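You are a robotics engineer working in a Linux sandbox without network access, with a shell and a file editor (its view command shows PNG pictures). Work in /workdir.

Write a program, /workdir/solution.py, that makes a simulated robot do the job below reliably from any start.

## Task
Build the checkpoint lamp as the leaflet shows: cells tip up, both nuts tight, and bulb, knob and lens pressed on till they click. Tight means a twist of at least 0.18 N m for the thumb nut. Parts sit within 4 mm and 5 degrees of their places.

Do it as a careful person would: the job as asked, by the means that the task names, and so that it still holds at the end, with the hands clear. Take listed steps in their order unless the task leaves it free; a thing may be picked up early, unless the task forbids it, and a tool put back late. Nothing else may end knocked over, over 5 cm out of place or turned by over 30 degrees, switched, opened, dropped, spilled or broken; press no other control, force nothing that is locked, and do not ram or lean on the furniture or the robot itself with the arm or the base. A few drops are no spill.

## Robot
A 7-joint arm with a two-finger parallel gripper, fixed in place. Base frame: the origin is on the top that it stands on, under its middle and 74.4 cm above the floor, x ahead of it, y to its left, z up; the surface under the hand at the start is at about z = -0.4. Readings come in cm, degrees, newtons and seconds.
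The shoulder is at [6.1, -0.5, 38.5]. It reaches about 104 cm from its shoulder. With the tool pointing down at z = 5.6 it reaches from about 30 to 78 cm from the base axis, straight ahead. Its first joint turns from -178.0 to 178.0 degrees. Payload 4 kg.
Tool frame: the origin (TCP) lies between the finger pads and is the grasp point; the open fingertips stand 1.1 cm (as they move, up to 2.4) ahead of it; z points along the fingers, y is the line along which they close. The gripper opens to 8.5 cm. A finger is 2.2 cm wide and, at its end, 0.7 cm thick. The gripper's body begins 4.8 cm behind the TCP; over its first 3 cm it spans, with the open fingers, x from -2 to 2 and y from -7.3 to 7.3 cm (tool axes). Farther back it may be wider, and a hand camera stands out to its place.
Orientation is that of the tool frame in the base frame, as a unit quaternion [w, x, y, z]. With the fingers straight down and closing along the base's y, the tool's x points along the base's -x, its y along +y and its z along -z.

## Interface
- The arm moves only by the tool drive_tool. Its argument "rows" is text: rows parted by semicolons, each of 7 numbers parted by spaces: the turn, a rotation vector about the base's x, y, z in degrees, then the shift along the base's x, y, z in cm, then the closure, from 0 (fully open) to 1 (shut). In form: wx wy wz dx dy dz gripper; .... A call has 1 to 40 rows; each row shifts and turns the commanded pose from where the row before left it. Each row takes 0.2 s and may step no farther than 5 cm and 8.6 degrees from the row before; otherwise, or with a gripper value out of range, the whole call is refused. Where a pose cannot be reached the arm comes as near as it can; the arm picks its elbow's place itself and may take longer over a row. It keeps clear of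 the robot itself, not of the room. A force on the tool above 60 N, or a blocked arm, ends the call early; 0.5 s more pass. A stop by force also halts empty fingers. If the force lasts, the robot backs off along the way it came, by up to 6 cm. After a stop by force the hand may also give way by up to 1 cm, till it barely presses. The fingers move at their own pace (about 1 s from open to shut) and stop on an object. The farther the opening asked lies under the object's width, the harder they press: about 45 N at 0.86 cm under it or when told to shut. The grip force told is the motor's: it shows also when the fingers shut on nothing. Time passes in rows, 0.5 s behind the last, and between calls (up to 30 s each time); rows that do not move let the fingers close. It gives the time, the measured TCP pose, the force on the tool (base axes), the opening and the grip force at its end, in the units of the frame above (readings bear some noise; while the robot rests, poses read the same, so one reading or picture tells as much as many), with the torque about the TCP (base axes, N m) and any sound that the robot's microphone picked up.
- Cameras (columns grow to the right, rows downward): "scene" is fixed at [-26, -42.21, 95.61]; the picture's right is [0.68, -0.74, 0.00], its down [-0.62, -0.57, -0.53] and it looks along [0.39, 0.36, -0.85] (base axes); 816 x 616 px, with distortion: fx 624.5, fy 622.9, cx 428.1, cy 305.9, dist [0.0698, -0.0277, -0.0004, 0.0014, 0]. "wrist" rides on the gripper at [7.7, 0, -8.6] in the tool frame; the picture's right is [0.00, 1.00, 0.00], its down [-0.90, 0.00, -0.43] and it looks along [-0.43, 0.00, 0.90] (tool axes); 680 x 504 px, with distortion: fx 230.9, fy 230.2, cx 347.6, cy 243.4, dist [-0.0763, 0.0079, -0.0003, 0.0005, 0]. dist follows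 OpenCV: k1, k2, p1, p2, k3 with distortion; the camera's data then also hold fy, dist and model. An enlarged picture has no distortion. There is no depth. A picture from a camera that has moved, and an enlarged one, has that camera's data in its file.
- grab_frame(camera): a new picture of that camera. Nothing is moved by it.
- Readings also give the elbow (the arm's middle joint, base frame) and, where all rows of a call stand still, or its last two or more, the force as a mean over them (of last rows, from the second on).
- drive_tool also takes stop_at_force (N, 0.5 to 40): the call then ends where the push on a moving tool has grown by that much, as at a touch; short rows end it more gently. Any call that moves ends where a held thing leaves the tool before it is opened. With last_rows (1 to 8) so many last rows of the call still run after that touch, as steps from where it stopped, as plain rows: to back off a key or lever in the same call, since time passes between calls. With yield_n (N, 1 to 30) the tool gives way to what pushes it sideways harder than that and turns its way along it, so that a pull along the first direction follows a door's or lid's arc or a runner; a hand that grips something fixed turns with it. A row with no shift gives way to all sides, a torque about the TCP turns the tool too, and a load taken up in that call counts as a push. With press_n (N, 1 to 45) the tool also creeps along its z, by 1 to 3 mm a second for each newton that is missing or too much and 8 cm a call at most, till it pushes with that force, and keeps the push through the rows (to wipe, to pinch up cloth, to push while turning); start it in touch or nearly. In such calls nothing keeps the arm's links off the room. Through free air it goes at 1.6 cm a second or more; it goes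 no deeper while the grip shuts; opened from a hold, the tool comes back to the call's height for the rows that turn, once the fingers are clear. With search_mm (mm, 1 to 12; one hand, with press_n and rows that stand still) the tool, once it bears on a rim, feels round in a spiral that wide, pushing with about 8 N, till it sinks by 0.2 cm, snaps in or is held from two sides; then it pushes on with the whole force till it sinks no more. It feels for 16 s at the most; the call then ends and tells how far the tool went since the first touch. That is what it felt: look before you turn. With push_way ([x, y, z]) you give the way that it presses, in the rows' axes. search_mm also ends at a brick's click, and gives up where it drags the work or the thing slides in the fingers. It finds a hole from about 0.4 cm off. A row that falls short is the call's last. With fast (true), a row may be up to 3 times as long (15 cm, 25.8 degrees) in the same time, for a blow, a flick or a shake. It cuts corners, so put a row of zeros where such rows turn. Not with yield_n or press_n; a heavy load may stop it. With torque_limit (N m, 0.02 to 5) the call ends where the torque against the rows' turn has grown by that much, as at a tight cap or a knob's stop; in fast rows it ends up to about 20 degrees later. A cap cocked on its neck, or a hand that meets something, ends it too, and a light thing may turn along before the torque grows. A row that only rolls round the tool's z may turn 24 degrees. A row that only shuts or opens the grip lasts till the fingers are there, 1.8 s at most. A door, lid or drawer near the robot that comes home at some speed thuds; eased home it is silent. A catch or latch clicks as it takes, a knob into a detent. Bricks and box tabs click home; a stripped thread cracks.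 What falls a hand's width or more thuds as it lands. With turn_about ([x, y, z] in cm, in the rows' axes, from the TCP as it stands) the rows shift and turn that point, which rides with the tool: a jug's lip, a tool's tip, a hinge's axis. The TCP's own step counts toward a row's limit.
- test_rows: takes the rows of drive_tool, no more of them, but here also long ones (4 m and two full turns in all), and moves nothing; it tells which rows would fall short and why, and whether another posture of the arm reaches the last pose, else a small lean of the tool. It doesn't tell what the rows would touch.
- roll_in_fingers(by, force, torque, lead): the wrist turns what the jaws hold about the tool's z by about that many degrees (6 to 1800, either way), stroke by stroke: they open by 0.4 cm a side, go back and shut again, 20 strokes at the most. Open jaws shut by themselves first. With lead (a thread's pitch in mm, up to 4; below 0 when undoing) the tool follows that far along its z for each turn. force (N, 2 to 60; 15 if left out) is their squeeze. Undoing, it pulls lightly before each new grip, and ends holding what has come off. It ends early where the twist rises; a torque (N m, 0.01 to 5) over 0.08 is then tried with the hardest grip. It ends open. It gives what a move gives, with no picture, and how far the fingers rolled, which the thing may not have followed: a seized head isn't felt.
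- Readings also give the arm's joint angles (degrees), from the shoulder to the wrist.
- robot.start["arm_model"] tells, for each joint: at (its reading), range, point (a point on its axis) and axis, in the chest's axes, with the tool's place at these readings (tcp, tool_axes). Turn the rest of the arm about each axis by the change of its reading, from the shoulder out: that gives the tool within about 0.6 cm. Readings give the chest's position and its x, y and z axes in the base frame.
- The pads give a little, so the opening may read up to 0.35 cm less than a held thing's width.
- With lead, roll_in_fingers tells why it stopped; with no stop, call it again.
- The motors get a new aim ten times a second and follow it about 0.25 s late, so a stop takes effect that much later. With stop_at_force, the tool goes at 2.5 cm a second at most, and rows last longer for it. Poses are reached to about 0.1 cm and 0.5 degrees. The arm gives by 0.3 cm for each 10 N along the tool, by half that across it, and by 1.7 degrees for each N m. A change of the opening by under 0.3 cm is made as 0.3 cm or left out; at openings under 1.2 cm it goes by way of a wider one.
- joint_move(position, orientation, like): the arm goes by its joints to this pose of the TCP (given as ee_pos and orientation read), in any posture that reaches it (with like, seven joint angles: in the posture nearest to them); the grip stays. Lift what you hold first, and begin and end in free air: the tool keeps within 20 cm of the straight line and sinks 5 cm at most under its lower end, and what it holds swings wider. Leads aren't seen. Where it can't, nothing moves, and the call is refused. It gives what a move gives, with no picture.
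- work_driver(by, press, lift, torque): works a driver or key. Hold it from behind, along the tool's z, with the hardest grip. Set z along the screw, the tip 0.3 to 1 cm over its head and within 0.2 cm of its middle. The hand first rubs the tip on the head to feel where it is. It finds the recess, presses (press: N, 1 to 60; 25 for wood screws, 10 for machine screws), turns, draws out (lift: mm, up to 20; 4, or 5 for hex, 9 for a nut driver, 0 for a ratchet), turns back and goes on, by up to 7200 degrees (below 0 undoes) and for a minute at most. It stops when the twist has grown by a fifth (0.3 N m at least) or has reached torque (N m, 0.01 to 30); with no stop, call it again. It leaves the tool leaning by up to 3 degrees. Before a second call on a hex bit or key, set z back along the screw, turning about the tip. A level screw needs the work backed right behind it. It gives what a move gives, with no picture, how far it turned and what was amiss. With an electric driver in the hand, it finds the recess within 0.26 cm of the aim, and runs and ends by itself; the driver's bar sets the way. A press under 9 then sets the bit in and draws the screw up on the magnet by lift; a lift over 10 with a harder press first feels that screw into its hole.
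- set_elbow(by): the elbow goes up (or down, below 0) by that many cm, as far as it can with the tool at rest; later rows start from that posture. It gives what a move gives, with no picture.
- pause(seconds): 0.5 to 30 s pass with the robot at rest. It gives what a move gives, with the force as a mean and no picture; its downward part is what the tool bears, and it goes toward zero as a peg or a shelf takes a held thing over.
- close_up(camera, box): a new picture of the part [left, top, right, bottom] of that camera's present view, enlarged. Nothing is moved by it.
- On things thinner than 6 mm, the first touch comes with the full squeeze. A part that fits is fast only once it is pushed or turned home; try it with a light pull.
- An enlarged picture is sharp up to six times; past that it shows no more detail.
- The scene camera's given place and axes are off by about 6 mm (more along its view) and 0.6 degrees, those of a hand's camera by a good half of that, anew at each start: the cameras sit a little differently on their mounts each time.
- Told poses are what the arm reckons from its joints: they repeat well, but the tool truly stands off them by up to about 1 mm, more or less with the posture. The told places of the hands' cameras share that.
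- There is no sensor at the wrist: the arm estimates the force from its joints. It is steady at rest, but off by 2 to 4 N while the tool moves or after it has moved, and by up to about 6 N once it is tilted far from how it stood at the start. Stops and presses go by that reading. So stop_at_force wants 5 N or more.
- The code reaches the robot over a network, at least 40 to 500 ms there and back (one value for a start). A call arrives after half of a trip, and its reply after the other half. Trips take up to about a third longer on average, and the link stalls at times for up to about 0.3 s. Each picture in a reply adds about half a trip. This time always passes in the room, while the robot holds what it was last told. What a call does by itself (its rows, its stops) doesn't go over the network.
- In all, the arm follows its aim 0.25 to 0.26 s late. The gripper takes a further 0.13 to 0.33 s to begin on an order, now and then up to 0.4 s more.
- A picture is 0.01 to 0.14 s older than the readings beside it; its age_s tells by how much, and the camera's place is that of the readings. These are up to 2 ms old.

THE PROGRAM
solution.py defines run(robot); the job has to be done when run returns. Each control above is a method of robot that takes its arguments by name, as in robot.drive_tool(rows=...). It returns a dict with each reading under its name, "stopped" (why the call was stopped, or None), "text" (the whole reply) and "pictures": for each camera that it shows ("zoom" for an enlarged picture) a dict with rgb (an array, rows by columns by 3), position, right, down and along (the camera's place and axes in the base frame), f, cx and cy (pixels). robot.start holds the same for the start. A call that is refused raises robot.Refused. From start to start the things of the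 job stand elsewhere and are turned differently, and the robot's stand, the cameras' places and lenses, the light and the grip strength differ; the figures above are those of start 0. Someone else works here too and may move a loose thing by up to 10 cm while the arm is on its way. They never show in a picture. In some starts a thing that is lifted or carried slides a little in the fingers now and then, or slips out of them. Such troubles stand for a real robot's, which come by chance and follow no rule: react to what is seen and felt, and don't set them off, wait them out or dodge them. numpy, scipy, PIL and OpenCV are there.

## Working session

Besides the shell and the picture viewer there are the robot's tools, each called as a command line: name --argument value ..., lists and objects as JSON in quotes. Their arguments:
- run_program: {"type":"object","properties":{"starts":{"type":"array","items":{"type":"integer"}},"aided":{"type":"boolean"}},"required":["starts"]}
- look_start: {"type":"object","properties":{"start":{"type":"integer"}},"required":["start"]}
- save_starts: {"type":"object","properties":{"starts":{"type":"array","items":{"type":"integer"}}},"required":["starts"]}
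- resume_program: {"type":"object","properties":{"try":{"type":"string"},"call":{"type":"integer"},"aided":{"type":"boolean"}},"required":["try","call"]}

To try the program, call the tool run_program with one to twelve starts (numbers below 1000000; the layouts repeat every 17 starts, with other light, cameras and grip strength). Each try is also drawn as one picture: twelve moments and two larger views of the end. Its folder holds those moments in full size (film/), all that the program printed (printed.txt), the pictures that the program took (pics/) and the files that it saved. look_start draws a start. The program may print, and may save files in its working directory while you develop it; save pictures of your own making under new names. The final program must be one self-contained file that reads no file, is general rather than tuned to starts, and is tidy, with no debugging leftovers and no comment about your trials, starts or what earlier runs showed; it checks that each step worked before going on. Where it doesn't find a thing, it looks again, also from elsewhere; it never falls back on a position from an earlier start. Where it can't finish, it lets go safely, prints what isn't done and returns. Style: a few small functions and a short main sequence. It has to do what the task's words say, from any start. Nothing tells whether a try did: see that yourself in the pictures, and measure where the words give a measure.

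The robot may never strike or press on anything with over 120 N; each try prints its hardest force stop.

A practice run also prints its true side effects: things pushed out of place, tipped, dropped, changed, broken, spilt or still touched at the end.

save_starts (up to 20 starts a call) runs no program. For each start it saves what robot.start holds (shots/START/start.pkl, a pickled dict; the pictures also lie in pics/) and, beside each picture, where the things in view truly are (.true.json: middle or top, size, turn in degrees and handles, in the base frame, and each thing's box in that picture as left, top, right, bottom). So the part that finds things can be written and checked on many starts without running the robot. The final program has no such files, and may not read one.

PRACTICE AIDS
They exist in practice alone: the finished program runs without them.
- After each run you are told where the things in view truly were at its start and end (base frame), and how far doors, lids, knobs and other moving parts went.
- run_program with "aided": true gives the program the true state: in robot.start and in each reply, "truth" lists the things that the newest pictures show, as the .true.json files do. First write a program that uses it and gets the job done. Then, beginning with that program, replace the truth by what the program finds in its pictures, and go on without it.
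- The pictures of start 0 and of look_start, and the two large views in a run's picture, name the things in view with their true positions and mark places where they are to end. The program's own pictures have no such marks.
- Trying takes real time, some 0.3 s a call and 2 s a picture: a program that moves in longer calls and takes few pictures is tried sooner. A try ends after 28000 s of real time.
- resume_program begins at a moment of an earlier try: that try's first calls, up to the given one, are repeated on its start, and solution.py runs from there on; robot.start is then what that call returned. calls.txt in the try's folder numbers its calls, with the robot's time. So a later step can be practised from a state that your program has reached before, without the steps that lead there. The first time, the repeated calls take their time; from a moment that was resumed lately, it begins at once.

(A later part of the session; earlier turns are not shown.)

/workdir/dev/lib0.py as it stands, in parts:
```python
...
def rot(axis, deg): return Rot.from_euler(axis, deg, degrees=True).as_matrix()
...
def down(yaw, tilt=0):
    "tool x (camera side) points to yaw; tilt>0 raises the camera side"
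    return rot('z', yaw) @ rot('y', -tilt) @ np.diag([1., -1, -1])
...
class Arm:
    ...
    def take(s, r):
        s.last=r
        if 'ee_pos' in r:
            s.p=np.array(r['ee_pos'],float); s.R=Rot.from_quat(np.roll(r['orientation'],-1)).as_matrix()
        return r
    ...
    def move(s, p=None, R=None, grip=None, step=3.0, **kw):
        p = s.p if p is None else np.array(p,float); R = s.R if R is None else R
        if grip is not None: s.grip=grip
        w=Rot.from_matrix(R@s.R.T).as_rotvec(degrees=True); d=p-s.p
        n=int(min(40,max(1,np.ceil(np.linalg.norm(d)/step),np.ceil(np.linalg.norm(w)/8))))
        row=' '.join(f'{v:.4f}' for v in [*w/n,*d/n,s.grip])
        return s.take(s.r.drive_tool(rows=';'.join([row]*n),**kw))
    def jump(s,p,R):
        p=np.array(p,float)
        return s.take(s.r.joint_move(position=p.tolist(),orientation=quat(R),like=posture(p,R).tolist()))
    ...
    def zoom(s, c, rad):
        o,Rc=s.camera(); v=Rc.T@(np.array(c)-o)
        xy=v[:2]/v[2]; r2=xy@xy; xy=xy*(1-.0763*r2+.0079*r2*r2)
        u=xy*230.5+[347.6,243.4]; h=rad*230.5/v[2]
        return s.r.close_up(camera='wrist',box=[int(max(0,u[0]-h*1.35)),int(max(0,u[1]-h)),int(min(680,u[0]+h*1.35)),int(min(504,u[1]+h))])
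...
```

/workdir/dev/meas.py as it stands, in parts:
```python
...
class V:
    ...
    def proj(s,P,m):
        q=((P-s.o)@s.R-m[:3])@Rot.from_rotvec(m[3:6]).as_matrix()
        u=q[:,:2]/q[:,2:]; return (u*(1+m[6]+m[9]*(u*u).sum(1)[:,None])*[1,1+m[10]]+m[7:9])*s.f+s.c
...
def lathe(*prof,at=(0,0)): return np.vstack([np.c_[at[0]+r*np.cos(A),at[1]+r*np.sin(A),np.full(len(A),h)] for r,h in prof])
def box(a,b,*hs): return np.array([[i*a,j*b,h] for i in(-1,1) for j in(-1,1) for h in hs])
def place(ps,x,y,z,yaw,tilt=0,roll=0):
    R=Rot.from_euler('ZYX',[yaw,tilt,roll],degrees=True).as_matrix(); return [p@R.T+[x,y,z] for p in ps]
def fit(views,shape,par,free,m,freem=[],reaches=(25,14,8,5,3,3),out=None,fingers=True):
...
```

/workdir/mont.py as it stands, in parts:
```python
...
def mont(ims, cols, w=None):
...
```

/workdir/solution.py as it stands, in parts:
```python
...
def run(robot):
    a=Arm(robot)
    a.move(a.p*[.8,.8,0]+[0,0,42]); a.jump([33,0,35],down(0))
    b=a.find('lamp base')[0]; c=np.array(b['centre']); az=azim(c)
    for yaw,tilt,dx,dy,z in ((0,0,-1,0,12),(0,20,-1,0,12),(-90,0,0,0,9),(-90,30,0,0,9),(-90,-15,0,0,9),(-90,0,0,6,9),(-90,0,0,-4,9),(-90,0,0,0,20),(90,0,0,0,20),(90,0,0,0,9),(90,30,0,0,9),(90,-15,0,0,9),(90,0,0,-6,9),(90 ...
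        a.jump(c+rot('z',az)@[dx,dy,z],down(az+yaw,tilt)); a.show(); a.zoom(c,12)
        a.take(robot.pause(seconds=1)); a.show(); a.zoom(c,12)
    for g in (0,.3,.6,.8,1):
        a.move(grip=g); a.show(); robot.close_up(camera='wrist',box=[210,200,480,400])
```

run_program --starts '[1,11]' --aided true

```text
start 1: the program crashed; ended at 16 s after 8 calls; force stops 0; side effects: none; picture: runs/006_start1/film.png
truly, at the start (base frame, cm): lamp base middle [35.7, 0.7, 4.3], turned 76.0 degrees; lamp cell middle [43.6, -16.9, 2.5], turned -148.0 degrees; lamp cell middle [27.2, -20.4, 2.5], turned -128.0 degrees; lamp cell middle [37.9, -16.0, 2.5], turned -156.0 degrees; lamp cell middle [48.1, -26.7, 2.5], turned 176.0 degrees; lamp cover middle [39.4, 37.3, 2.4], turned 164.0 degrees; reflector ring middle [12.2, 44.4, 0.5], turned 137.0 degrees; thumb nut middle [14.4, 12.7, 0.4], turned 160.0 degrees; thumb nut middle [20.6, 14.3, 0.4], turned -8.0 degrees; plug-in bulb middle [29.9, -29.0, 0.7], turned -10.0 degrees; amber lens middle [14.8, -27.6, 4.3], turned 7.0 degrees; switch knob middle [32.2, 16.9, 0.5], turned 16.0 degrees; leaflet middle [57.9, 6.7, 12.5], turned -89.0 degrees
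truly, at the end (base frame, cm): lamp base middle [35.7, 0.7, 4.3], turned 76.0 degrees; lamp cell middle [43.6, -16.9, 2.5], turned -148.0 degrees; lamp cell middle [27.2, -20.4, 2.5], turned -128.0 degrees; lamp cell middle [37.9, -16.0, 2.5], turned -156.0 degrees; lamp cell middle [48.1, -26.7, 2.5], turned 176.0 degrees; lamp cover middle [39.4, 37.3, 2.4], turned 164.0 degrees; reflector ring middle [12.2, 44.4, 0.5], turned 137.0 degrees; thumb nut middle [14.4, 12.7, 0.4], turned 160.0 degrees; thumb nut middle [20.6, 14.3, 0.4], turned -8.0 degrees; plug-in bulb middle [29.9, -29.0, 0.7], turned -10.0 degrees; amber lens middle [14.8, -27.6, 4.3], turned 7.0 degrees; switch knob middle [32.2, 16.9, 0.5], turned 16.0 degrees; leaflet middle [57.9, 6.7, 12.5], turned -89.0 degrees; bulb block middle [28.4, -33.8, 0.7], turned -89.0 degrees
 t 13.4 p [34.68, 0.69, 16.28] F [-1.6, 0.3, -0.4] T [0.0, -0.29, -0.03] w 8.53 0.2 q [0.4, 24.9, -1.0, 134.4, 1.4, 20.9, -1.2] None
 t 15.2 p [34.7, 0.68, 16.29] F [-1.6, 0.4, -0.4] T [-0.02, -0.27, -0.04] w 8.53 0.1 q [0.3, 24.9, -1.0, 134.4, 1.4, 20.9, -1.1] None
Traceback (most recent call last):
  File "solution.py", line 54, in run
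    a.jump(c+rot('z',az)@[dx,dy,z],down(az+yaw,tilt)); a.show(); a.zoom(c,12)
    ~~~~~~^^^^^^^^^^^^^^^^^^^^^^^^^^^^^^^^^^^^^^^^^^^
  File "solution.py", line 38, in jump
    return s.take(s.r.joint_move(position=p.tolist(),orientation=quat(R),like=posture(p,R).tolist()))
                  ~~~~~~~~~~~~~~^^^^^^^^^^^^^^^^^^^^^^^^^^^^^^^^^^^^^^^^^^^^^^^^^^^^^^^^^^^^^^^^^^^^
Refused: it found no way there; nothing moved

start 11: the program crashed; ended at 17 s after 8 calls; force stops 0; side effects: none; picture: runs/006_start11/film.png
truly, at the start (base frame, cm): lamp base middle [34.3, 10.2, 4.7], turned 82.0 degrees; lamp cell middle [37.6, -39.0, 2.7], turned 37.0 degrees; lamp cell middle [52.3, -29.8, 2.7], turned -61.0 degrees; lamp cell middle [27.4, -20.3, 2.7], turned -114.0 degrees; lamp cover middle [29.6, 49.0, 2.6], turned 93.0 degrees; reflector ring middle [4.0, 47.0, 0.7], turned 155.0 degrees; thumb nut middle [24.9, 29.9, 0.6], turned -119.0 degrees; thumb nut middle [38.5, 28.8, 0.6], turned -177.0 degrees; plug-in bulb middle [26.9, -13.1, 0.9], turned 132.0 degrees; amber lens middle [40.4, -9.0, 4.7], turned 95.0 degrees; switch knob middle [16.3, 31.6, 0.6], turned 173.0 degrees; bulb block middle [37.7, -24.6, 0.9], turned -76.0 degrees; leaflet middle [56.7, 17.5, 13.7], turned -76.0 degrees
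truly, at the end (base frame, cm): lamp base middle [34.3, 10.2, 4.7], turned 82.0 degrees; lamp cell middle [37.6, -39.0, 2.7], turned 37.0 degrees; lamp cell middle [52.3, -29.8, 2.7], turned -61.0 degrees; lamp cell middle [27.4, -20.3, 2.7], turned -114.0 degrees; lamp cell middle [11.5, -17.8, 2.7], turned 15.0 degrees; lamp cover middle [29.6, 49.0, 2.6], turned 93.0 degrees; reflector ring middle [4.0, 47.0, 0.7], turned 155.0 degrees; thumb nut middle [24.9, 29.9, 0.6], turned -119.0 degrees; thumb nut middle [38.5, 28.8, 0.6], turned -177.0 degrees; plug-in bulb middle [26.9, -13.1, 0.9], turned 132.0 degrees; amber lens middle [40.4, -9.0, 4.7], turned 95.0 degrees; switch knob middle [16.3, 31.6, 0.6], turned 173.0 degrees; leaflet middle [56.7, 17.5, 13.7], turned -76.0 degrees; bulb block middle [37.7, -24.6, 0.9], turned -76.0 degrees
 t 13.9 p [33.35, 9.85, 16.64] F [1.7, 2.1, 0.3] T [-0.36, 0.41, -0.07] w 8.5 0.1 q [20.5, 24.4, 0.9, 133.8, -0.4, 21.8, 0.6] None
 t 16.0 p [33.37, 9.84, 16.67] F [1.7, 2.2, 0.3] T [-0.36, 0.39, -0.06] w 8.5 0.1 q [20.4, 24.4, 0.9, 133.8, -0.4, 21.8, 0.7] None
Traceback (most recent call last):
  File "solution.py", line 54, in run
    a.jump(c+rot('z',az)@[dx,dy,z],down(az+yaw,tilt)); a.show(); a.zoom(c,12)
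    ~~~~~~^^^^^^^^^^^^^^^^^^^^^^^^^^^^^^^^^^^^^^^^^^^
  File "solution.py", line 38, in jump
    return s.take(s.r.joint_move(position=p.tolist(),orientation=quat(R),like=posture(p,R).tolist()))
                  ~~~~~~~~~~~~~~^^^^^^^^^^^^^^^^^^^^^^^^^^^^^^^^^^^^^^^^^^^^^^^^^^^^^^^^^^^^^^^^^^^^
Refused: it found no way there; nothing moved
```

```bash
cd /workdir; sed -i 's/(0,20,-1,0,12)/(0,-15,-3,0,12)/' solution.py; echo "    print('.'*1500)" >> solution.py
```

```text
(no output)
```

run_program --starts '[1,11]' --aided true

```text
start 1: the program ran to its end; ended at 118 s after 77 calls; force stops 0; side effects: none; picture: runs/007_start1/film.png
truly, at the start (base frame, cm): lamp base middle [35.7, 0.7, 4.3], turned 76.0 degrees; lamp cell middle [43.6, -16.9, 2.5], turned -148.0 degrees; lamp cell middle [27.2, -20.4, 2.5], turned -128.0 degrees; lamp cell middle [37.9, -16.0, 2.5], turned -156.0 degrees; lamp cell middle [48.1, -26.7, 2.5], turned 176.0 degrees; lamp cover middle [39.4, 37.3, 2.4], turned 164.0 degrees; reflector ring middle [12.2, 44.4, 0.5], turned 137.0 degrees; thumb nut middle [14.4, 12.7, 0.4], turned 160.0 degrees; thumb nut middle [20.6, 14.3, 0.4], turned -8.0 degrees; plug-in bulb middle [29.9, -29.0, 0.7], turned -10.0 degrees; amber lens middle [14.8, -27.6, 4.3], turned 7.0 degrees; switch knob middle [32.2, 16.9, 0.5], turned 16.0 degrees; leaflet middle [57.9, 6.7, 12.5], turned -89.0 degrees
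truly, at the end (base frame, cm): lamp base middle [35.7, 0.7, 4.3], turned 76.0 degrees; lamp cell middle [43.6, -16.9, 2.5], turned -148.0 degrees; lamp cell middle [27.2, -20.4, 2.5], turned -128.0 degrees; lamp cell middle [37.9, -16.0, 2.5], turned -156.0 degrees; lamp cell middle [48.1, -26.7, 2.5], turned 176.0 degrees; lamp cover middle [39.4, 37.3, 2.4], turned 164.0 degrees; reflector ring middle [12.2, 44.4, 0.5], turned 137.0 degrees; thumb nut middle [14.4, 12.7, 0.4], turned 160.0 degrees; thumb nut middle [20.6, 14.3, 0.4], turned -8.0 degrees; plug-in bulb middle [29.9, -29.0, 0.7], turned -10.0 degrees; amber lens middle [14.8, -27.6, 4.3], turned 7.0 degrees; switch knob middle [32.2, 16.9, 0.5], turned 16.0 degrees; leaflet middle [57.9, 6.7, 12.5], turned -89.0 degrees; bulb block middle [28.4, -33.8, 0.7], turned -89.0 degrees
] w 8.53 0.1 q [-2.2, 31.1, -4.0, 134.1, 7.0, 15.0, 163.3] None
 t 108.4 p [35.71, 0.68, 13.25] F [-0.8, -1.2, -0.5] T [0.26, -0.09, 0.02] w 8.53 0.1 q [0.8, 30.9, -0.3, 134.1, 0.4, 15.1, 89.8] None
 t 110.2 p [35.7, 0.68, 13.25] F [-0.9, -1.1, -0.6] T [0.24, -0.1, 0.0] w 8.53 0.1 q [0.8, 31.0, -0.3, 134.1, 0.4, 15.1, 89.8] None
 t 111.3 p [35.7, 0.68, 13.25] F [-0.9, -1.2, -0.5] T [0.24, -0.1, 0.01] w 8.53 0.0 q [0.8, 31.0, -0.3, 134.1, 0.4, 15.1, 89.8] None
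 t 113.0 p [35.69, 0.68, 13.34] F [0.1, -1.7, -1.2] T [0.31, -0.03, 0.03] w 5.92 0.2 q [0.7, 30.8, -0.3, 134.0, 0.4, 15.3, 89.8] None
 t 114.5 p [35.69, 0.68, 13.33] F [0.1, -1.8, -1.2] T [0.31, -0.03, 0.02] w 3.45 0.0 q [0.7, 30.8, -0.3, 134.0, 0.4, 15.3, 89.8] None
 t 115.9 p [35.69, 0.68, 13.33] F [0.0, -1.8, -1.2] T [0.32, -0.05, 0.05] w 1.73 0.0 q [0.7, 30.8, -0.3, 134.0, 0.4, 15.3, 89.8] None
 t 117.4 p [35.68, 0.68, 13.32] F [0.1, -1.7, -1.2] T [0.3, -0.03, 0.03] w 0.0 35.7 q [0.7, 30.8, -0.3, 134.0, 0.5, 15.3, 89.8] None
............................................................................................................................................................................................................................................................................................................................................................................................................................................................................................................................................................................................................................................................................................................................................................................................................................................................................................................................................................................................................................................................................................................................................................................................................................................................................................................................................................................................................................................................................................................................................................

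start 11: the program ran to its end; ended at 126 s after 77 calls; force stops 0; side effects: none; picture: runs/007_start11/film.png
truly, at the start (base frame, cm): lamp base middle [34.3, 10.2, 4.7], turned 82.0 degrees; lamp cell middle [37.6, -39.0, 2.7], turned 37.0 degrees; lamp cell middle [52.3, -29.8, 2.7], turned -61.0 degrees; lamp cell middle [27.4, -20.3, 2.7], turned -114.0 degrees; lamp cover middle [29.6, 49.0, 2.6], turned 93.0 degrees; reflector ring middle [4.0, 47.0, 0.7], turned 155.0 degrees; thumb nut middle [24.9, 29.9, 0.6], turned -119.0 degrees; thumb nut middle [38.5, 28.8, 0.6], turned -177.0 degrees; plug-in bulb middle [26.9, -13.1, 0.9], turned 132.0 degrees; amber lens middle [40.4, -9.0, 4.7], turned 95.0 degrees; switch knob middle [16.3, 31.6, 0.6], turned 173.0 degrees; bulb block middle [37.7, -24.6, 0.9], turned -76.0 degrees; leaflet middle [56.7, 17.5, 13.7], turned -76.0 degrees
truly, at the end (base frame, cm): lamp base middle [34.3, 10.2, 4.7], turned 82.0 degrees; lamp cell middle [37.6, -39.0, 2.7], turned 37.0 degrees; lamp cell middle [52.3, -29.8, 2.7], turned -61.0 degrees; lamp cell middle [27.4, -20.3, 2.7], turned -114.0 degrees; lamp cell middle [11.5, -17.8, 2.7], turned 15.0 degrees; lamp cover middle [29.6, 49.0, 2.6], turned 93.0 degrees; reflector ring middle [4.0, 47.0, 0.7], turned 155.0 degrees; thumb nut middle [24.9, 29.9, 0.6], turned -119.0 degrees; thumb nut middle [38.5, 28.8, 0.6], turned -177.0 degrees; plug-in bulb middle [26.9, -13.1, 0.9], turned 132.0 degrees; amber lens middle [40.4, -9.0, 4.7], turned 95.0 degrees; switch knob middle [16.3, 31.6, 0.6], turned 173.0 degrees; leaflet middle [56.7, 17.5, 13.7], turned -76.0 degrees; bulb block middle [37.7, -24.6, 0.9], turned -76.0 degrees
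5 0.1 q [16.6, 30.5, -4.0, 133.2, 7.1, 16.6, 162.8] None
 t 114.8 p [34.28, 10.22, 13.66] F [0.9, 1.0, -2.6] T [-0.25, 0.38, 0.02] w 8.5 0.1 q [19.7, 30.4, 0.3, 133.2, -0.7, 16.7, 91.2] None
 t 116.9 p [34.28, 10.22, 13.66] F [0.9, 1.0, -2.6] T [-0.26, 0.38, 0.02] w 8.5 0.1 q [19.7, 30.4, 0.3, 133.2, -0.7, 16.7, 91.2] None
 t 118.2 p [34.28, 10.22, 13.66] F [1.0, 1.0, -2.6] T [-0.25, 0.36, 0.05] w 8.5 0.1 q [19.7, 30.4, 0.3, 133.2, -0.7, 16.7, 91.2] None
 t 119.9 p [34.28, 10.22, 13.66] F [1.0, 1.0, -2.6] T [-0.26, 0.38, 0.03] w 5.92 0.0 q [19.7, 30.4, 0.3, 133.2, -0.7, 16.7, 91.2] None
 t 121.8 p [34.28, 10.22, 13.66] F [0.9, 1.0, -2.6] T [-0.25, 0.38, 0.03] w 3.43 0.0 q [19.7, 30.4, 0.3, 133.2, -0.7, 16.7, 91.2] None
 t 123.7 p [34.29, 10.21, 13.65] F [0.9, 1.0, -2.6] T [-0.28, 0.38, 0.02] w 1.71 0.1 q [19.7, 30.4, 0.3, 133.2, -0.7, 16.7, 91.2] None
 t 125.3 p [34.29, 10.21, 13.65] F [0.9, 1.0, -2.6] T [-0.27, 0.38, 0.02] w 0.0 27.7 q [19.7, 30.4, 0.3, 133.2, -0.7, 16.7, 91.2] None
.........................................................................................................................................................................................................................................................................................................................................................................................................................................................................................................................................................................................................................................................................................................................................................................................................................................................................................................................................................................................................................................................................................................................................................................................................................................................................................................................................................................................................................................................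...................................................................................................
```

```bash
cd /workdir; cp -r runs/007_start1/pics data/cal1; cp -r runs/007_start11/pics data/cal11
sed -i 's|+\[\[300\*(mm.*\]\])$|+[mm[:3]/.3,mm[3:6]/.006])|' dev/meas.py; grep -n "mm\[:3\]" dev/meas.py | cut -c1-200
cat > dev/m2.py <<'E'
from meas import *
import glob
for D,x,y,z,yaw,s in (('data/cal1',35.7,.7,4.4,76,.987),('data/cal11',34.3,10.2,4.8,82,1.03)):
    fs=sorted(glob.glob(D+'/*zoom.png'))[:32]
    al=[V(f[:-4]) for f in fs]; vs=al[1::2]
    def base(x,y,z,yaw,a,b,hx,hy,r,t,u): return place([box(a,b,0)]+[lathe((r,0),at=(i*hx,j*hy)) for i in(-1,1) for j in(-1,1)],x,y,z,yaw,t,u)
    p=dict(x=x,y=y,z=z,yaw=yaw,a=9.85*s,b=5.65*s,hx=2.63*s,hy=2.54*s,r=1.62*s,t=0,u=0)
    p,m,_=fit(vs,base,p,list(p),[0]*11,[0,1,2,3,4,5])
    fit(vs,base,p,list(p),m,[0,1,2,3,4,5,6],reaches=(4,3))
    fit(vs,base,p,list(p),m,list(range(11)),reaches=(4,3))
    import io,contextlib
    for v0,v in zip(al[::2],vs):
        with contextlib.redirect_stdout(io.StringIO()):
            q=[fit([w],base,p,['x','y','z','yaw'],m,reaches=(4,3))[0] for w in (v0,v)]
        print(*[[round(float(k[n]-p[n]),2) for n in ('x','y','z','yaw')] for k in q])
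E
python3 dev/m2.py
```

```text
41:            return np.concatenate([((v.proj(ps[k][a]*(1-w)+ps[k][b]*w,mm)-t)*n).sum(1) for v,k,a,b,w,n,t in obs]+[mm[:3]/.3,mm[3:6]/.006])
x=35.689 y=0.735 z=4.278 yaw=76.442 a=9.762 b=5.593 hx=2.607 hy=2.516 r=1.598 t=-0.105 u=0.006 [-0.2686, 0.3989, -0.1499, 0.0008, -0.0027, 0.0041, 0.0, 0.0, 0.0, 0.0, 0.0] med 0.28 inl 0.92
x=35.689 y=0.736 z=4.275 yaw=76.437 a=9.768 b=5.599 hx=2.609 hy=2.518 r=1.600 t=-0.089 u=-0.004 [-0.2721, 0.3922, -0.1083, 0.0005, -0.0025, 0.0042, -0.003, 0.0, 0.0, 0.0, 0.0] med 0.28 inl 0.91
x=35.689 y=0.736 z=4.279 yaw=76.425 a=9.761 b=5.599 hx=2.606 hy=2.517 r=1.599 t=-0.116 u=-0.017 [-0.2741, 0.3992, -0.1073, -0.0024, -0.0036, 0.0044, -0.0034, -0.0012, 0.0035, -0.0032, 0.0015] med 0.3 inl 0.92
[0.0, 0.01, -0.01, -0.01] [-0.0, 0.01, -0.03, -0.01]
[0.01, -0.01, -0.02, 0.01] [0.01, -0.01, -0.01, 0.02]
[-0.0, -0.01, 0.03, -0.02] [-0.01, -0.01, 0.03, -0.02]
[0.0, -0.0, 0.02, 0.07] [0.0, -0.0, 0.01, 0.06]
[-0.02, -0.01, 0.05, -0.04] [-0.01, -0.01, 0.05, -0.01]
[0.02, 0.01, -0.02, 0.0] [0.02, 0.01, -0.02, -0.02]
[-0.02, -0.01, 0.02, -0.05] [-0.0, -0.01, 0.03, -0.04]
[0.0, -0.01, 0.04, 0.0] [0.0, -0.0, 0.05, 0.01]
[-0.0, -0.01, -0.0, -0.02] [-0.0, -0.01, -0.0, -0.01]
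[0.0, -0.01, 0.01, -0.01] [-0.0, -0.01, -0.0, -0.01]
[-0.02, 0.02, -0.02, -0.01] [-0.01, 0.01, -0.02, -0.01]
[0.02, 0.01, -0.03, -0.0] [0.02, 0.01, -0.03, -0.01]
[-0.01, 0.01, -0.01, -0.01] [-0.01, 0.01, -0.01, 0.01]
[0.01, 0.01, 0.02, 0.01] [0.0, 0.0, 0.01, 0.0]
[0.01, 0.0, -0.03, 0.01] [0.02, 0.0, -0.05, -0.0]
[0.0, -0.03, 0.01, 0.0] [0.0, -0.02, 0.01, 0.01]
x=34.341 y=10.192 z=4.591 yaw=81.578 a=10.215 b=5.852 hx=2.728 hy=2.632 r=1.676 t=0.064 u=-0.103 [0.1881, -0.0624, 0.0741, 0.0055, -0.0009, 0.0007, 0.0, 0.0, 0.0, 0.0, 0.0] med 0.24 inl 0.94
x=34.341 y=10.193 z=4.592 yaw=81.556 a=10.223 b=5.859 hx=2.731 hy=2.634 r=1.678 t=0.073 u=-0.117 [0.1865, -0.0681, 0.1143, 0.0053, -0.0008, 0.0011, -0.0034, 0.0, 0.0, 0.0, 0.0] med 0.22 inl 0.94
x=34.341 y=10.193 z=4.598 yaw=81.539 a=10.216 b=5.855 hx=2.728 hy=2.632 r=1.677 t=0.076 u=-0.109 [0.1836, -0.059, 0.1235, 0.0033, -0.0024, 0.0012, -0.0033, -0.0018, 0.0025, -0.003, 0.0006] med 0.22 inl 0.94
[-0.0, -0.0, -0.03, 0.0] [0.0, 0.01, -0.03, 0.01]
[-0.0, -0.02, 0.01, -0.01] [0.0, -0.02, 0.0, -0.01]
[-0.03, 0.02, 0.01, -0.01] [-0.03, 0.02, 0.01, -0.01]
[-0.0, -0.0, 0.0, 0.05] [-0.0, 0.01, 0.0, 0.07]
[0.01, 0.0, 0.03, -0.02] [0.0, 0.0, 0.02, -0.02]
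[0.02, -0.02, -0.03, -0.01] [0.03, -0.02, -0.03, -0.01]
[0.01, -0.04, 0.01, -0.06] [0.0, -0.03, 0.01, -0.04]
[-0.0, -0.0, 0.01, 0.02] [0.0, -0.0, 0.02, 0.02]
[0.0, -0.02, -0.0, -0.01] [0.0, -0.02, -0.01, -0.02]
[0.01, 0.02, 0.01, -0.0] [0.01, 0.01, 0.0, -0.0]
[-0.0, 0.0, -0.02, 0.02] [0.0, 0.01, -0.03, 0.03]
[-0.01, 0.0, 0.0, -0.01] [-0.01, 0.0, 0.01, -0.01]
[-0.03, 0.04, -0.02, -0.04] [0.0, -0.0, -0.01, -0.02]
[-0.01, 0.0, 0.02, -0.01] [-0.01, 0.0, 0.02, -0.01]
[-0.01, 0.01, 0.02, 0.02] [-0.01, 0.01, 0.01, 0.01]
[-0.02, 0.01, 0.02, -0.01] [-0.02, 0.01, 0.02, -0.02]
```

```bash
cd /workdir
cat > dev/m3.py <<'E'
from meas import *
import sys; sys.path.insert(0,'.'); from mont import mont
D='data/geo0/'; s=.94; z0=-.37
vs=[V(D+f'{i:03d}_zoom') for i in (7,10,13,15,18,20,23,26,30,33,35,38,41,42)]
S=lambda ps:[p*s for p in ps]
def both(x,y,z,yaw,x2,y2,z2,yaw2): return place(S([box(10.5,6,0)]+[lathe((1.72,0),at=(i*2.8,j*2.7)) for i in(-1,1) for j in(-1,1)]),x,y,z,yaw)
p=dict(x=27.68,y=-8.65,z=4.4,yaw=-107.7,x2=39.95,y2=19.86,z2=3,yaw2=-133)
p,m,_=fit(vs[:8],both,p,list(p)[:4],[.29,-.15,-.07]+[0]*8,[0,1,2,3,4,5],reaches=(8,5,3,3))
m[:3]+=(p['z']-(z0+4.9*s))*np.array([0,-.4313,.9022])*[1,-1,1]; print(m)
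fit(vs[:8],both,dict(p,z=z0+4.9*s),list(p)[:4],m,reaches=(8,5,3,3))
ims=[]
def go(ids,f,p,first,rest,r=(40,25,14,8)):
    v=[V(D+f'{i:03d}_zoom') for i in ids]
    p,_,_=fit(v,f,p,first.split(),m,reaches=r); p,_,i=fit(v,f,p,(first+' '+rest).split(),m,reaches=(10,6,4,3)); ims.append(i[-1])
go([30,33,35,38,41],lambda x,y,z,yaw,px,py,pr,ph:place(S([box(10.5,6,0)]+[lathe((.43,0),at=(i*8,0)) for i in(-1,1)]+[lathe((3.9,0),(3.9,.55),(3.8,.67)),lathe((pr,0),(pr,ph),at=(px,py))]),x,y,z,yaw),dict(x=39.95,y=19.86,z=2.85,yaw=-133,px=5.6,py=-3.8,pr=.3,ph=1.2),'x y z yaw px py','pr ph',r=(14,8))
go([47],lambda x,y,R,h,r,ri:place(S([lathe((R,h),(r,1.8)),lathe((r,1.8)),lathe((ri,1.8))]),x,y,z0,0),dict(x=20.6,y=35.7,R=2.8,h=.8,r=1.85,ri=1.55),'x y','R h r ri')
go([52],lambda x,y,R,h,r,ri:place(S([lathe((R,h),(R,1.5),(r,1.6)),lathe((ri,1.6))]),x,y,z0,0),dict(x=18.9,y=20.2,R=1.33,h=.4,r=1.25,ri=.33),'x y','R h r ri')
go([57],lambda x,y,R,R2,r:place(S([lathe((R,0),(R2,1.5),(r,1.7))]),x,y,z0,0),dict(x=41.6,y=2.4,R=.82,R2=.78,r=.7),'x y','R R2 r')
go([62],lambda x,y,R,R2,h,r,h2,k:place(S([lathe((R,0),(R2,h),(r,h2)),lathe((r,h2)),lathe((k,h2),(k,9.9),(k-.1,10))]),x,y,z0,0),dict(x=23.9,y=-34.7,R=4.37,R2=4.2,h=7,r=3.5,h2=8,k=1.3),'x y','R R2 h r h2 k')
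go([66],lambda x,y,R,h,b:place(S([lathe((R-.1,0),(R,.1),(R,h-.1),(R-.1,h)),lathe((R,b),(R,h-.1),(R-.1,h))]),x,y,z0,0),dict(x=14.2,y=-32.8,R=1.65,h=5.9,b=4.4),'x y','R h b')
go([71],lambda x,y,yaw,r,L,c:place(S([lathe((1.1,L),(1.1,2.7-c),(1.1-c,2.7)),lathe((r-.1,-2.7),(r,-2.6),(r,L))]),x,y,z0+1.1*s,yaw,90),dict(x=1.6,y=-27.9,yaw=214,r=.55,L=-1.4,c=.25),'x y yaw','r L c')
import glob
for D,m in (('data/cal1',[-0.2686, 0.3989, -0.1499, 0.0008, -0.0027, 0.0041]),('data/cal11',[0.1881, -0.0624, 0.0741, 0.0055, -0.0009, 0.0007])):
  for f,w,tip in list(zip(sorted(glob.glob(D+'/*zoom.png'))[32:],(8.53,5.92,3.45,1.73,0),(1.1,1.85,2.25,2.38,2.4)))[(D=='data/cal11')::2]:
    v=V(f[:-4]); im=v.bgr.copy(); Rt=v.R@np.array([[0,1,0],[-.9022,0,-.4313],[-.4313,0,.9022]]); pt=v.o-Rt@[7.63,0,-8.66]
    for sg in(-1,1):
        u=v.proj((box(1.1,.35,tip-3.75,tip)+[0,sg*(w/2+.35),0])@Rt.T+pt,np.r_[m,[0]*5])
        for q in u: cv2.circle(im,tuple(q.round().astype(int).tolist()),3,(0,255,0),-1)
    ims.append(im)
cv2.imwrite('m.png',mont(ims,4,400))
E
python3 dev/m3.py
```

```text
x=27.705 y=-8.660 z=9.409 yaw=-107.783 [0.2902, 2.03, -4.4054, 0.0031, -0.0017, 0.0013, 0.0, 0.0, 0.0, 0.0, 0.0] med 0.43 inl 0.84
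[ 2.90230019e-01  4.26098762e+00  2.61516607e-01  3.12126752e-03
 -1.73793375e-03  1.31907896e-03  0.00000000e+00  0.00000000e+00
  0.00000000e+00  0.00000000e+00  0.00000000e+00]
x=27.780 y=-8.715 z=3.377 yaw=-108.023  med 1.4 inl 0.38
x=39.920 y=19.858 z=2.345 yaw=-132.113 px=6.714 py=-4.338  med 3.39 inl 0.19
x=39.912 y=19.864 z=2.292 yaw=-132.411 px=7.074 py=-4.391 pr=0.143 ph=2.636  med 1.41 inl 0.39
x=20.296 y=35.792  med 4.09 inl 0.24
x=20.864 y=35.655 R=4.556 h=-1.858 r=2.244 ri=2.163  med 1.45 inl 0.44
x=18.900 y=20.200  med 0.7 inl 0.83
x=18.900 y=20.200 R=1.330 h=0.400 r=1.250 ri=0.330  med 0.7 inl 0.83
x=41.600 y=2.400  med 0.7 inl 0.83
x=41.600 y=2.400 R=0.820 R2=0.780 r=0.700  med 0.7 inl 0.83
x=24.126 y=-35.066  med 3.67 inl 0.15
x=24.181 y=-35.140 R=27343451150361.801 R2=-14327900167543.428 h=-15556896230238.248 r=3.219 h2=8.998 k=1.238  med 1.17 inl 0.41
x=14.051 y=-33.354  med 1.43 inl 0.37
x=19.096 y=-33.524 R=3.810 h=-22432255862102142976.000 b=4.389  med 1.95 inl 0.41
x=1.600 y=-27.900 yaw=214.000  med 0.7 inl 0.83
x=1.600 y=-27.900 yaw=214.000 r=0.550 L=-1.400 c=0.250  med 0.7 inl 0.83
```

View /workdir/m.png

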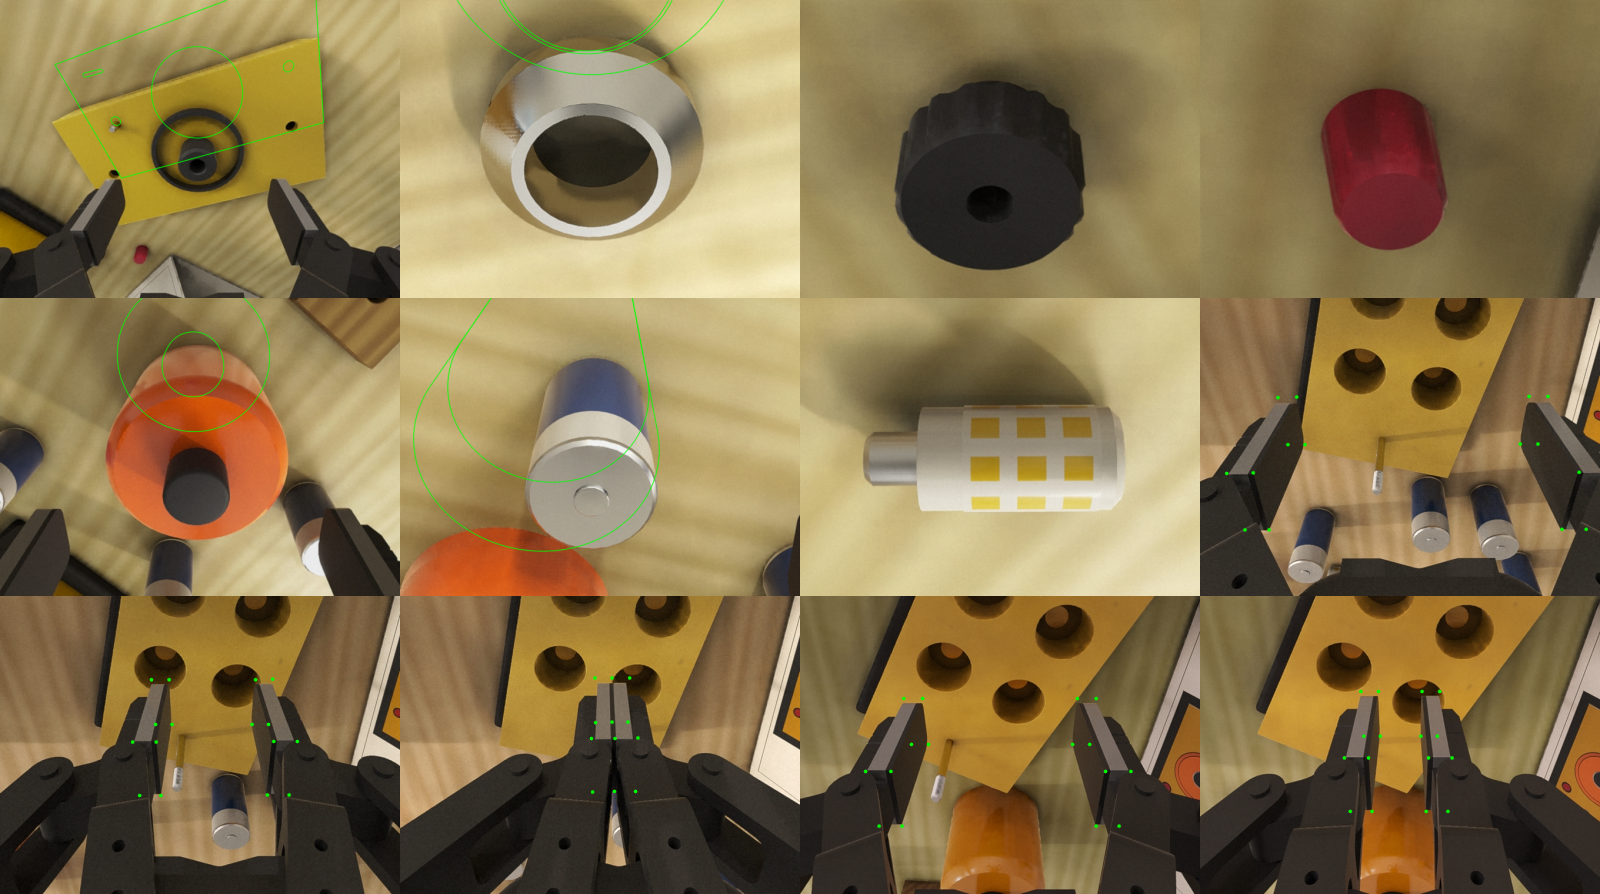

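```bash
cd /workdir; sed -i 's/\*\[1,-1,1\]; print/; print/; /^import glob/,/^    ims.append(im)/d' dev/m3.py; python3 dev/m3.py
```

```text
x=27.705 y=-8.660 z=9.409 yaw=-107.783 [0.2902, 2.03, -4.4054, 0.0031, -0.0017, 0.0013, 0.0, 0.0, 0.0, 0.0, 0.0] med 0.43 inl 0.84
[ 0.29023002 -0.20107444  0.26151661  0.00312127 -0.00173793  0.00131908
  0.          0.          0.          0.          0.        ]
x=27.705 y=-8.657 z=4.217 yaw=-107.780  med 0.49 inl 0.83
x=39.930 y=19.849 z=2.686 yaw=-133.193 px=5.496 py=-4.260  med 0.67 inl 0.68
x=39.927 y=19.849 z=2.701 yaw=-133.191 px=5.493 py=-4.278 pr=0.255 ph=1.082  med 0.55 inl 0.79
x=20.630 y=35.614  med 1.17 inl 0.47
x=20.671 y=35.596 R=2.790 h=0.895 r=1.897 ri=1.583  med 0.17 inl 0.97
x=19.073 y=20.248  med 1.15 inl 0.43
x=19.068 y=20.239 R=1.324 h=0.440 r=1.227 ri=0.332  med 0.44 inl 0.69
x=41.650 y=2.396  med 1.47 inl 0.35
x=41.666 y=2.349 R=0.851 R2=0.797 r=0.644  med 0.23 inl 0.85
x=23.845 y=-34.634  med 5.23 inl 0.22
x=23.809 y=-34.710 R=4.340 R2=4.269 h=7.439 r=3.755 h2=8.077 k=1.376  med 0.4 inl 0.81
x=14.073 y=-32.752  med 1.12 inl 0.47
x=14.238 y=-32.719 R=1.694 h=5.644 b=4.087  med 0.29 inl 0.78
x=1.562 y=-27.917 yaw=215.121  med 1.14 inl 0.45
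x=1.486 y=-27.975 yaw=214.962 r=0.573 L=-1.504 c=0.278  med 0.57 inl 0.75
```

View /workdir/m.png

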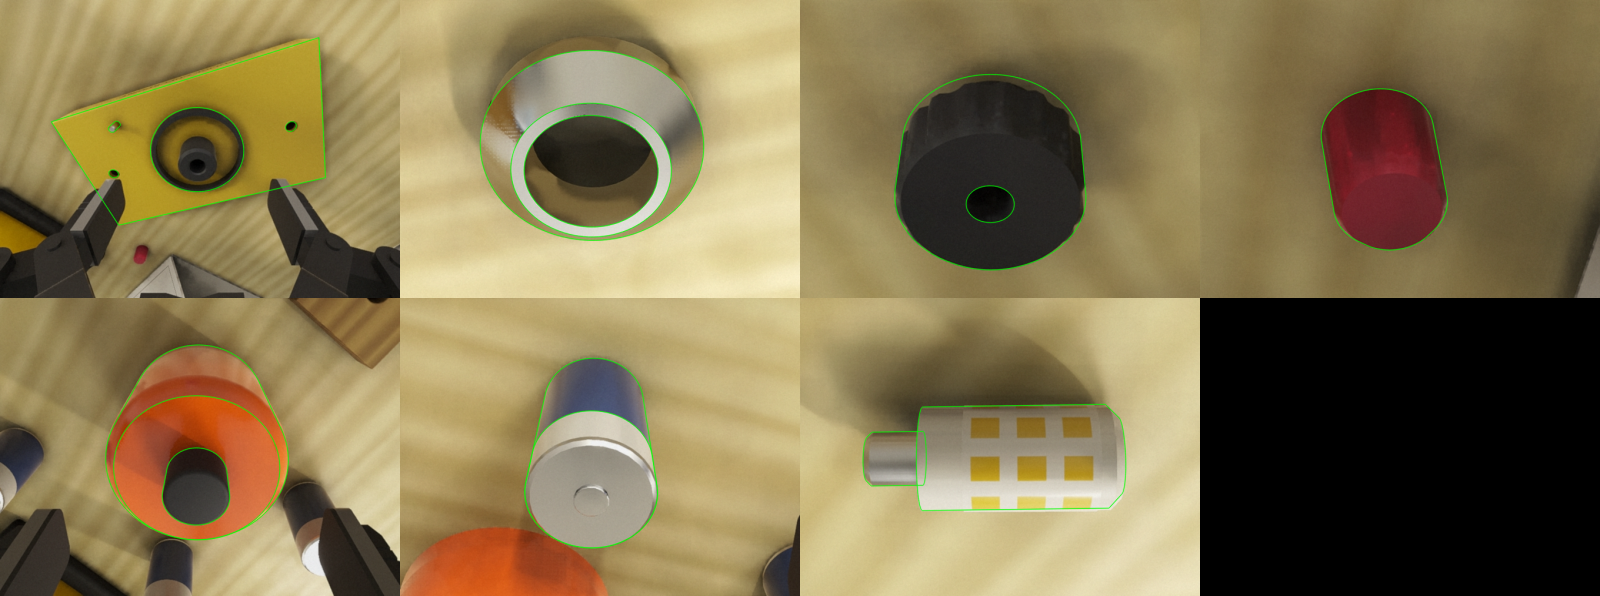

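```bash
cd /workdir
cat >> dev/lib0.py <<'E'
    def tell(s,tag):
        r=s.last; std=('clock','ee_pos','orientation','contact_f','ft_t','gripper_','joint','elbow','chest')
        tilt=Rot.from_matrix(s.R@np.diag([1,-1,-1.])).as_euler('ZYX',degrees=True).round(1).tolist()
        LOG.write(f"{tag} t{r['clock']} p{r['ee_pos']} {tilt} F{r['contact_force']} Tz{r['ft_torque'][2]} w{r['gripper_width']} g{r['gripper_force']} | "+' / '.join(l for l in r['text'].split('\n') if not l.startswith(std))+'\n'); LOG.flush()
    def still(s,n=1,**kw): return s.take(s.r.drive_tool(rows=';'.join([f'0 0 0 0 0 0 {s.grip}']*n),**kw))
    def width(s,w): s.grip=float(np.clip(1-w/8.53,0,1)); return s.still()
LOG=open('log.txt','w')
def tip(w): return -3.3+np.sqrt(32.5-(w/2-.6)**2)
E
cat > dev/proto.py <<'E'
s=.973; z0=-.18; B=np.array([34.341,10.192,4.591]); RB=rot('z',81.578)
def lamp(x,y,z): return B+RB@np.array([x,y,z])*s
def pick(a,xy,w,low,yaw,tilt=0,gap=1.6):
    R=down(yaw,tilt); foot=np.array([*xy,z0]); t=np.radians(abs(tilt))
    p=foot+[0,0,low+tip(w)*np.cos(t)+1.0*np.sin(t)]
    a.jump(p+[0,0,15],R); a.width(w+gap); a.move(p+[0,0,1]); a.move(p); a.tell('down'); a.width(0); a.tell('grip')
    rel=a.R.T@(foot-a.p); rel[1]=0
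    a.move(p+[0,0,15]); a.still(3); a.tell('lift'); a.r.close_up(camera='wrist',box=[250,190,450,340]); return rel
def put(a,rel,seat,above,yaw,tilt=0,force=10,search=3):
    R=down(yaw,tilt); p=seat-R@rel
    a.jump(p+[0,0,above+4],R); a.move(p+[0,0,above+.4],R); a.move(p+[0,0,above+.3],R); a.tell('over'); a.r.close_up(camera='wrist',box=[250,190,450,340])
    a.move(p-[0,0,.5],R,stop_at_force=6,step=.2); a.tell(f'touch {a.p[2]-p[2]:.2f}')
    if force:
        a.still(3,press_n=force,search_mm=3,push_way=[0,0,-1]); a.tell(f'press {a.p[2]-p[2]:.2f}')
    return p
def leave(a,w):
    a.width(w+.8); a.tell('open'); a.move(a.p+[0,0,8]); a.r.close_up(camera='wrist',box=[200,110,500,330])
def cells(a):
    for xy,h,tilt,yaw in (((27.4,-20.3),(2.8,2.7),0,-40),((37.6,-39),(-2.8,2.7),0,-40),((52.3,-29.8),(2.8,-2.7),0,-100),((11.5,-17.8),(-2.8,-2.7),-15,-73)):
        rel=pick(a,xy,3.2,3.6,yaw,tilt); put(a,rel,lamp(*h,-3.5),3.5*s,10,tilt); leave(a,3.2)
def cover(a):
    rel=pick(a,(29.6,49),2.9,3.3*s+.3,93-90); put(a,rel,lamp(0,0,0),2.2*s,81.578-90); leave(a,2.9)
def nuts(a):
    for xy,x in (((24.9,29.9),8),((38.5,28.8),-8)):
        rel=pick(a,xy,2.6,.3,50); put(a,rel,lamp(x,0,4.7),.4*s,20,force=0)
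        for k in range(3):
            a.take(a.r.roll_in_fingers(by=1800,force=15,torque=.28,lead=1.0)); a.tell('roll')
            if a.last['stopped']: break
        leave(a,2.6)
def ring(a):
    rel=pick(a,(4,47),5.4,.15,60); put(a,rel,lamp(0,0,3.3),2.4*s,20,force=0); leave(a,5.4)
def bulb(a):
    R=down(132,45); c=np.array([26.9,-13.1,z0+1.1*s]); ax=-rot('z',132)[:,0]
    p=c+ax*1.3*s+R@[-.25,0,-1.75]
    a.jump(p+[0,0,16],R); a.width(4); a.move(p+[0,0,1]); a.move(p,stop_at_force=6); a.tell('down'); a.width(0); a.tell('grip'); a.r.close_up(camera='wrist',box=[250,190,450,340])
    rel=a.R.T@(c-ax*2.7*s-a.p); rel[1]=0
    a.move(p+[0,0,20]); a.r.close_up(camera='wrist',box=[250,190,450,340])
    put(a,rel,lamp(0,0,3.3+2.4-1.2),1.2*s,-80,-45,force=25); a.r.grab_frame(camera='scene'); leave(a,2.2)
def knob(a):
    rel=pick(a,(16.3,31.6),1.6,.5,60); put(a,rel,lamp(5.5,-4.25,3.4),1.1*s,44,force=25); leave(a,1.6)
def lens(a):
    rel=pick(a,(40.4,-9),2.7,8.1*s+.2,-90); put(a,rel,lamp(0,0,3.3),5*s,-70,force=30); leave(a,2.7)
E
cat dev/lib0.py dev/proto.py > solution.py; cat >> solution.py <<'E'
def run(robot):
    a=Arm(robot)
    a.move(a.p*[.8,.8,0]+[0,0,42]); a.jump([33,0,30],down(0))
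    for f in (cells,cover,nuts,ring,bulb,knob,lens):
        LOG.write(f'--- {f.__name__}\n'); f(a)
    a.jump([33,0,35],down(0)); robot.grab_frame(camera='wrist')
E
```

```text
(no output)
```

run_program --starts '[11]' --aided true

```text
start 11: the program crashed; ended at 317 s after 146 calls; force stops 0; side effects: cl bulb is still touched; picture: runs/008_start11/film.png
truly, at the start (base frame, cm): lamp base middle [34.3, 10.2, 4.7], turned 82.0 degrees; lamp cell middle [37.6, -39.0, 2.7], turned 37.0 degrees; lamp cell middle [52.3, -29.8, 2.7], turned -61.0 degrees; lamp cell middle [27.4, -20.3, 2.7], turned -114.0 degrees; lamp cover middle [29.6, 49.0, 2.6], turned 93.0 degrees; reflector ring middle [4.0, 47.0, 0.7], turned 155.0 degrees; thumb nut middle [24.9, 29.9, 0.6], turned -119.0 degrees; thumb nut middle [38.5, 28.8, 0.6], turned -177.0 degrees; plug-in bulb middle [26.9, -13.1, 0.9], turned 132.0 degrees; amber lens middle [40.4, -9.0, 4.7], turned 95.0 degrees; switch knob middle [16.3, 31.6, 0.6], turned 173.0 degrees; bulb block middle [37.7, -24.6, 0.9], turned -76.0 degrees; leaflet middle [56.7, 17.5, 13.7], turned -76.0 degrees
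truly, at the end (base frame, cm): lamp base middle [34.1, 9.8, 4.7], turned 82.0 degrees; lamp cover middle [34.0, 10.0, 7.5], turned 82.0 degrees; reflector ring middle [35.0, 10.5, 10.4], turned 115.0 degrees; thumb nut middle [35.9, 18.7, 9.3], turned -10.0 degrees; thumb nut middle [29.0, 6.2, 8.7], turned 93.0 degrees; plug-in bulb middle [26.8, -13.0, 20.4], turned 52.0 degrees; amber lens middle [40.4, -9.0, 4.7], turned 95.0 degrees; switch knob middle [16.3, 31.6, 0.6], turned 173.0 degrees; bulb block middle [37.7, -24.6, 0.9], turned -76.0 degrees; leaflet middle [56.7, 17.5, 13.7], turned -76.0 degrees
Traceback (most recent call last):
  File "solution.py", line 103, in run
    LOG.write(f'--- {f.__name__}\n'); f(a)
                                      ~^^^
  File "solution.py", line 94, in bulb
    put(a,rel,lamp(0,0,3.3+2.4-1.2),1.2*s,-80,-45,force=25); a.r.grab_frame(camera='scene'); leave(a,2.2)
    ~~~^^^^^^^^^^^^^^^^^^^^^^^^^^^^^^^^^^^^^^^^^^^^^^^^^^^^
  File "solution.py", line 67, in put
    a.jump(p+[0,0,above+4],R); a.move(p+[0,0,above+.4],R); a.move(p+[0,0,above+.3],R); a.tell('over'); a.r.close_up(camera='wrist',box=[250,190,450,340])
    ~~~~~~^^^^^^^^^^^^^^^^^^^
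  File "solution.py", line 38, in jump
    return s.take(s.r.joint_move(position=p.tolist(),orientation=quat(R),like=posture(p,R).tolist()))
                  ~~~~~~~~~~~~~~^^^^^^^^^^^^^^^^^^^^^^^^^^^^^^^^^^^^^^^^^^^^^^^^^^^^^^^^^^^^^^^^^^^^
Refused: it found no way there; nothing moved
```

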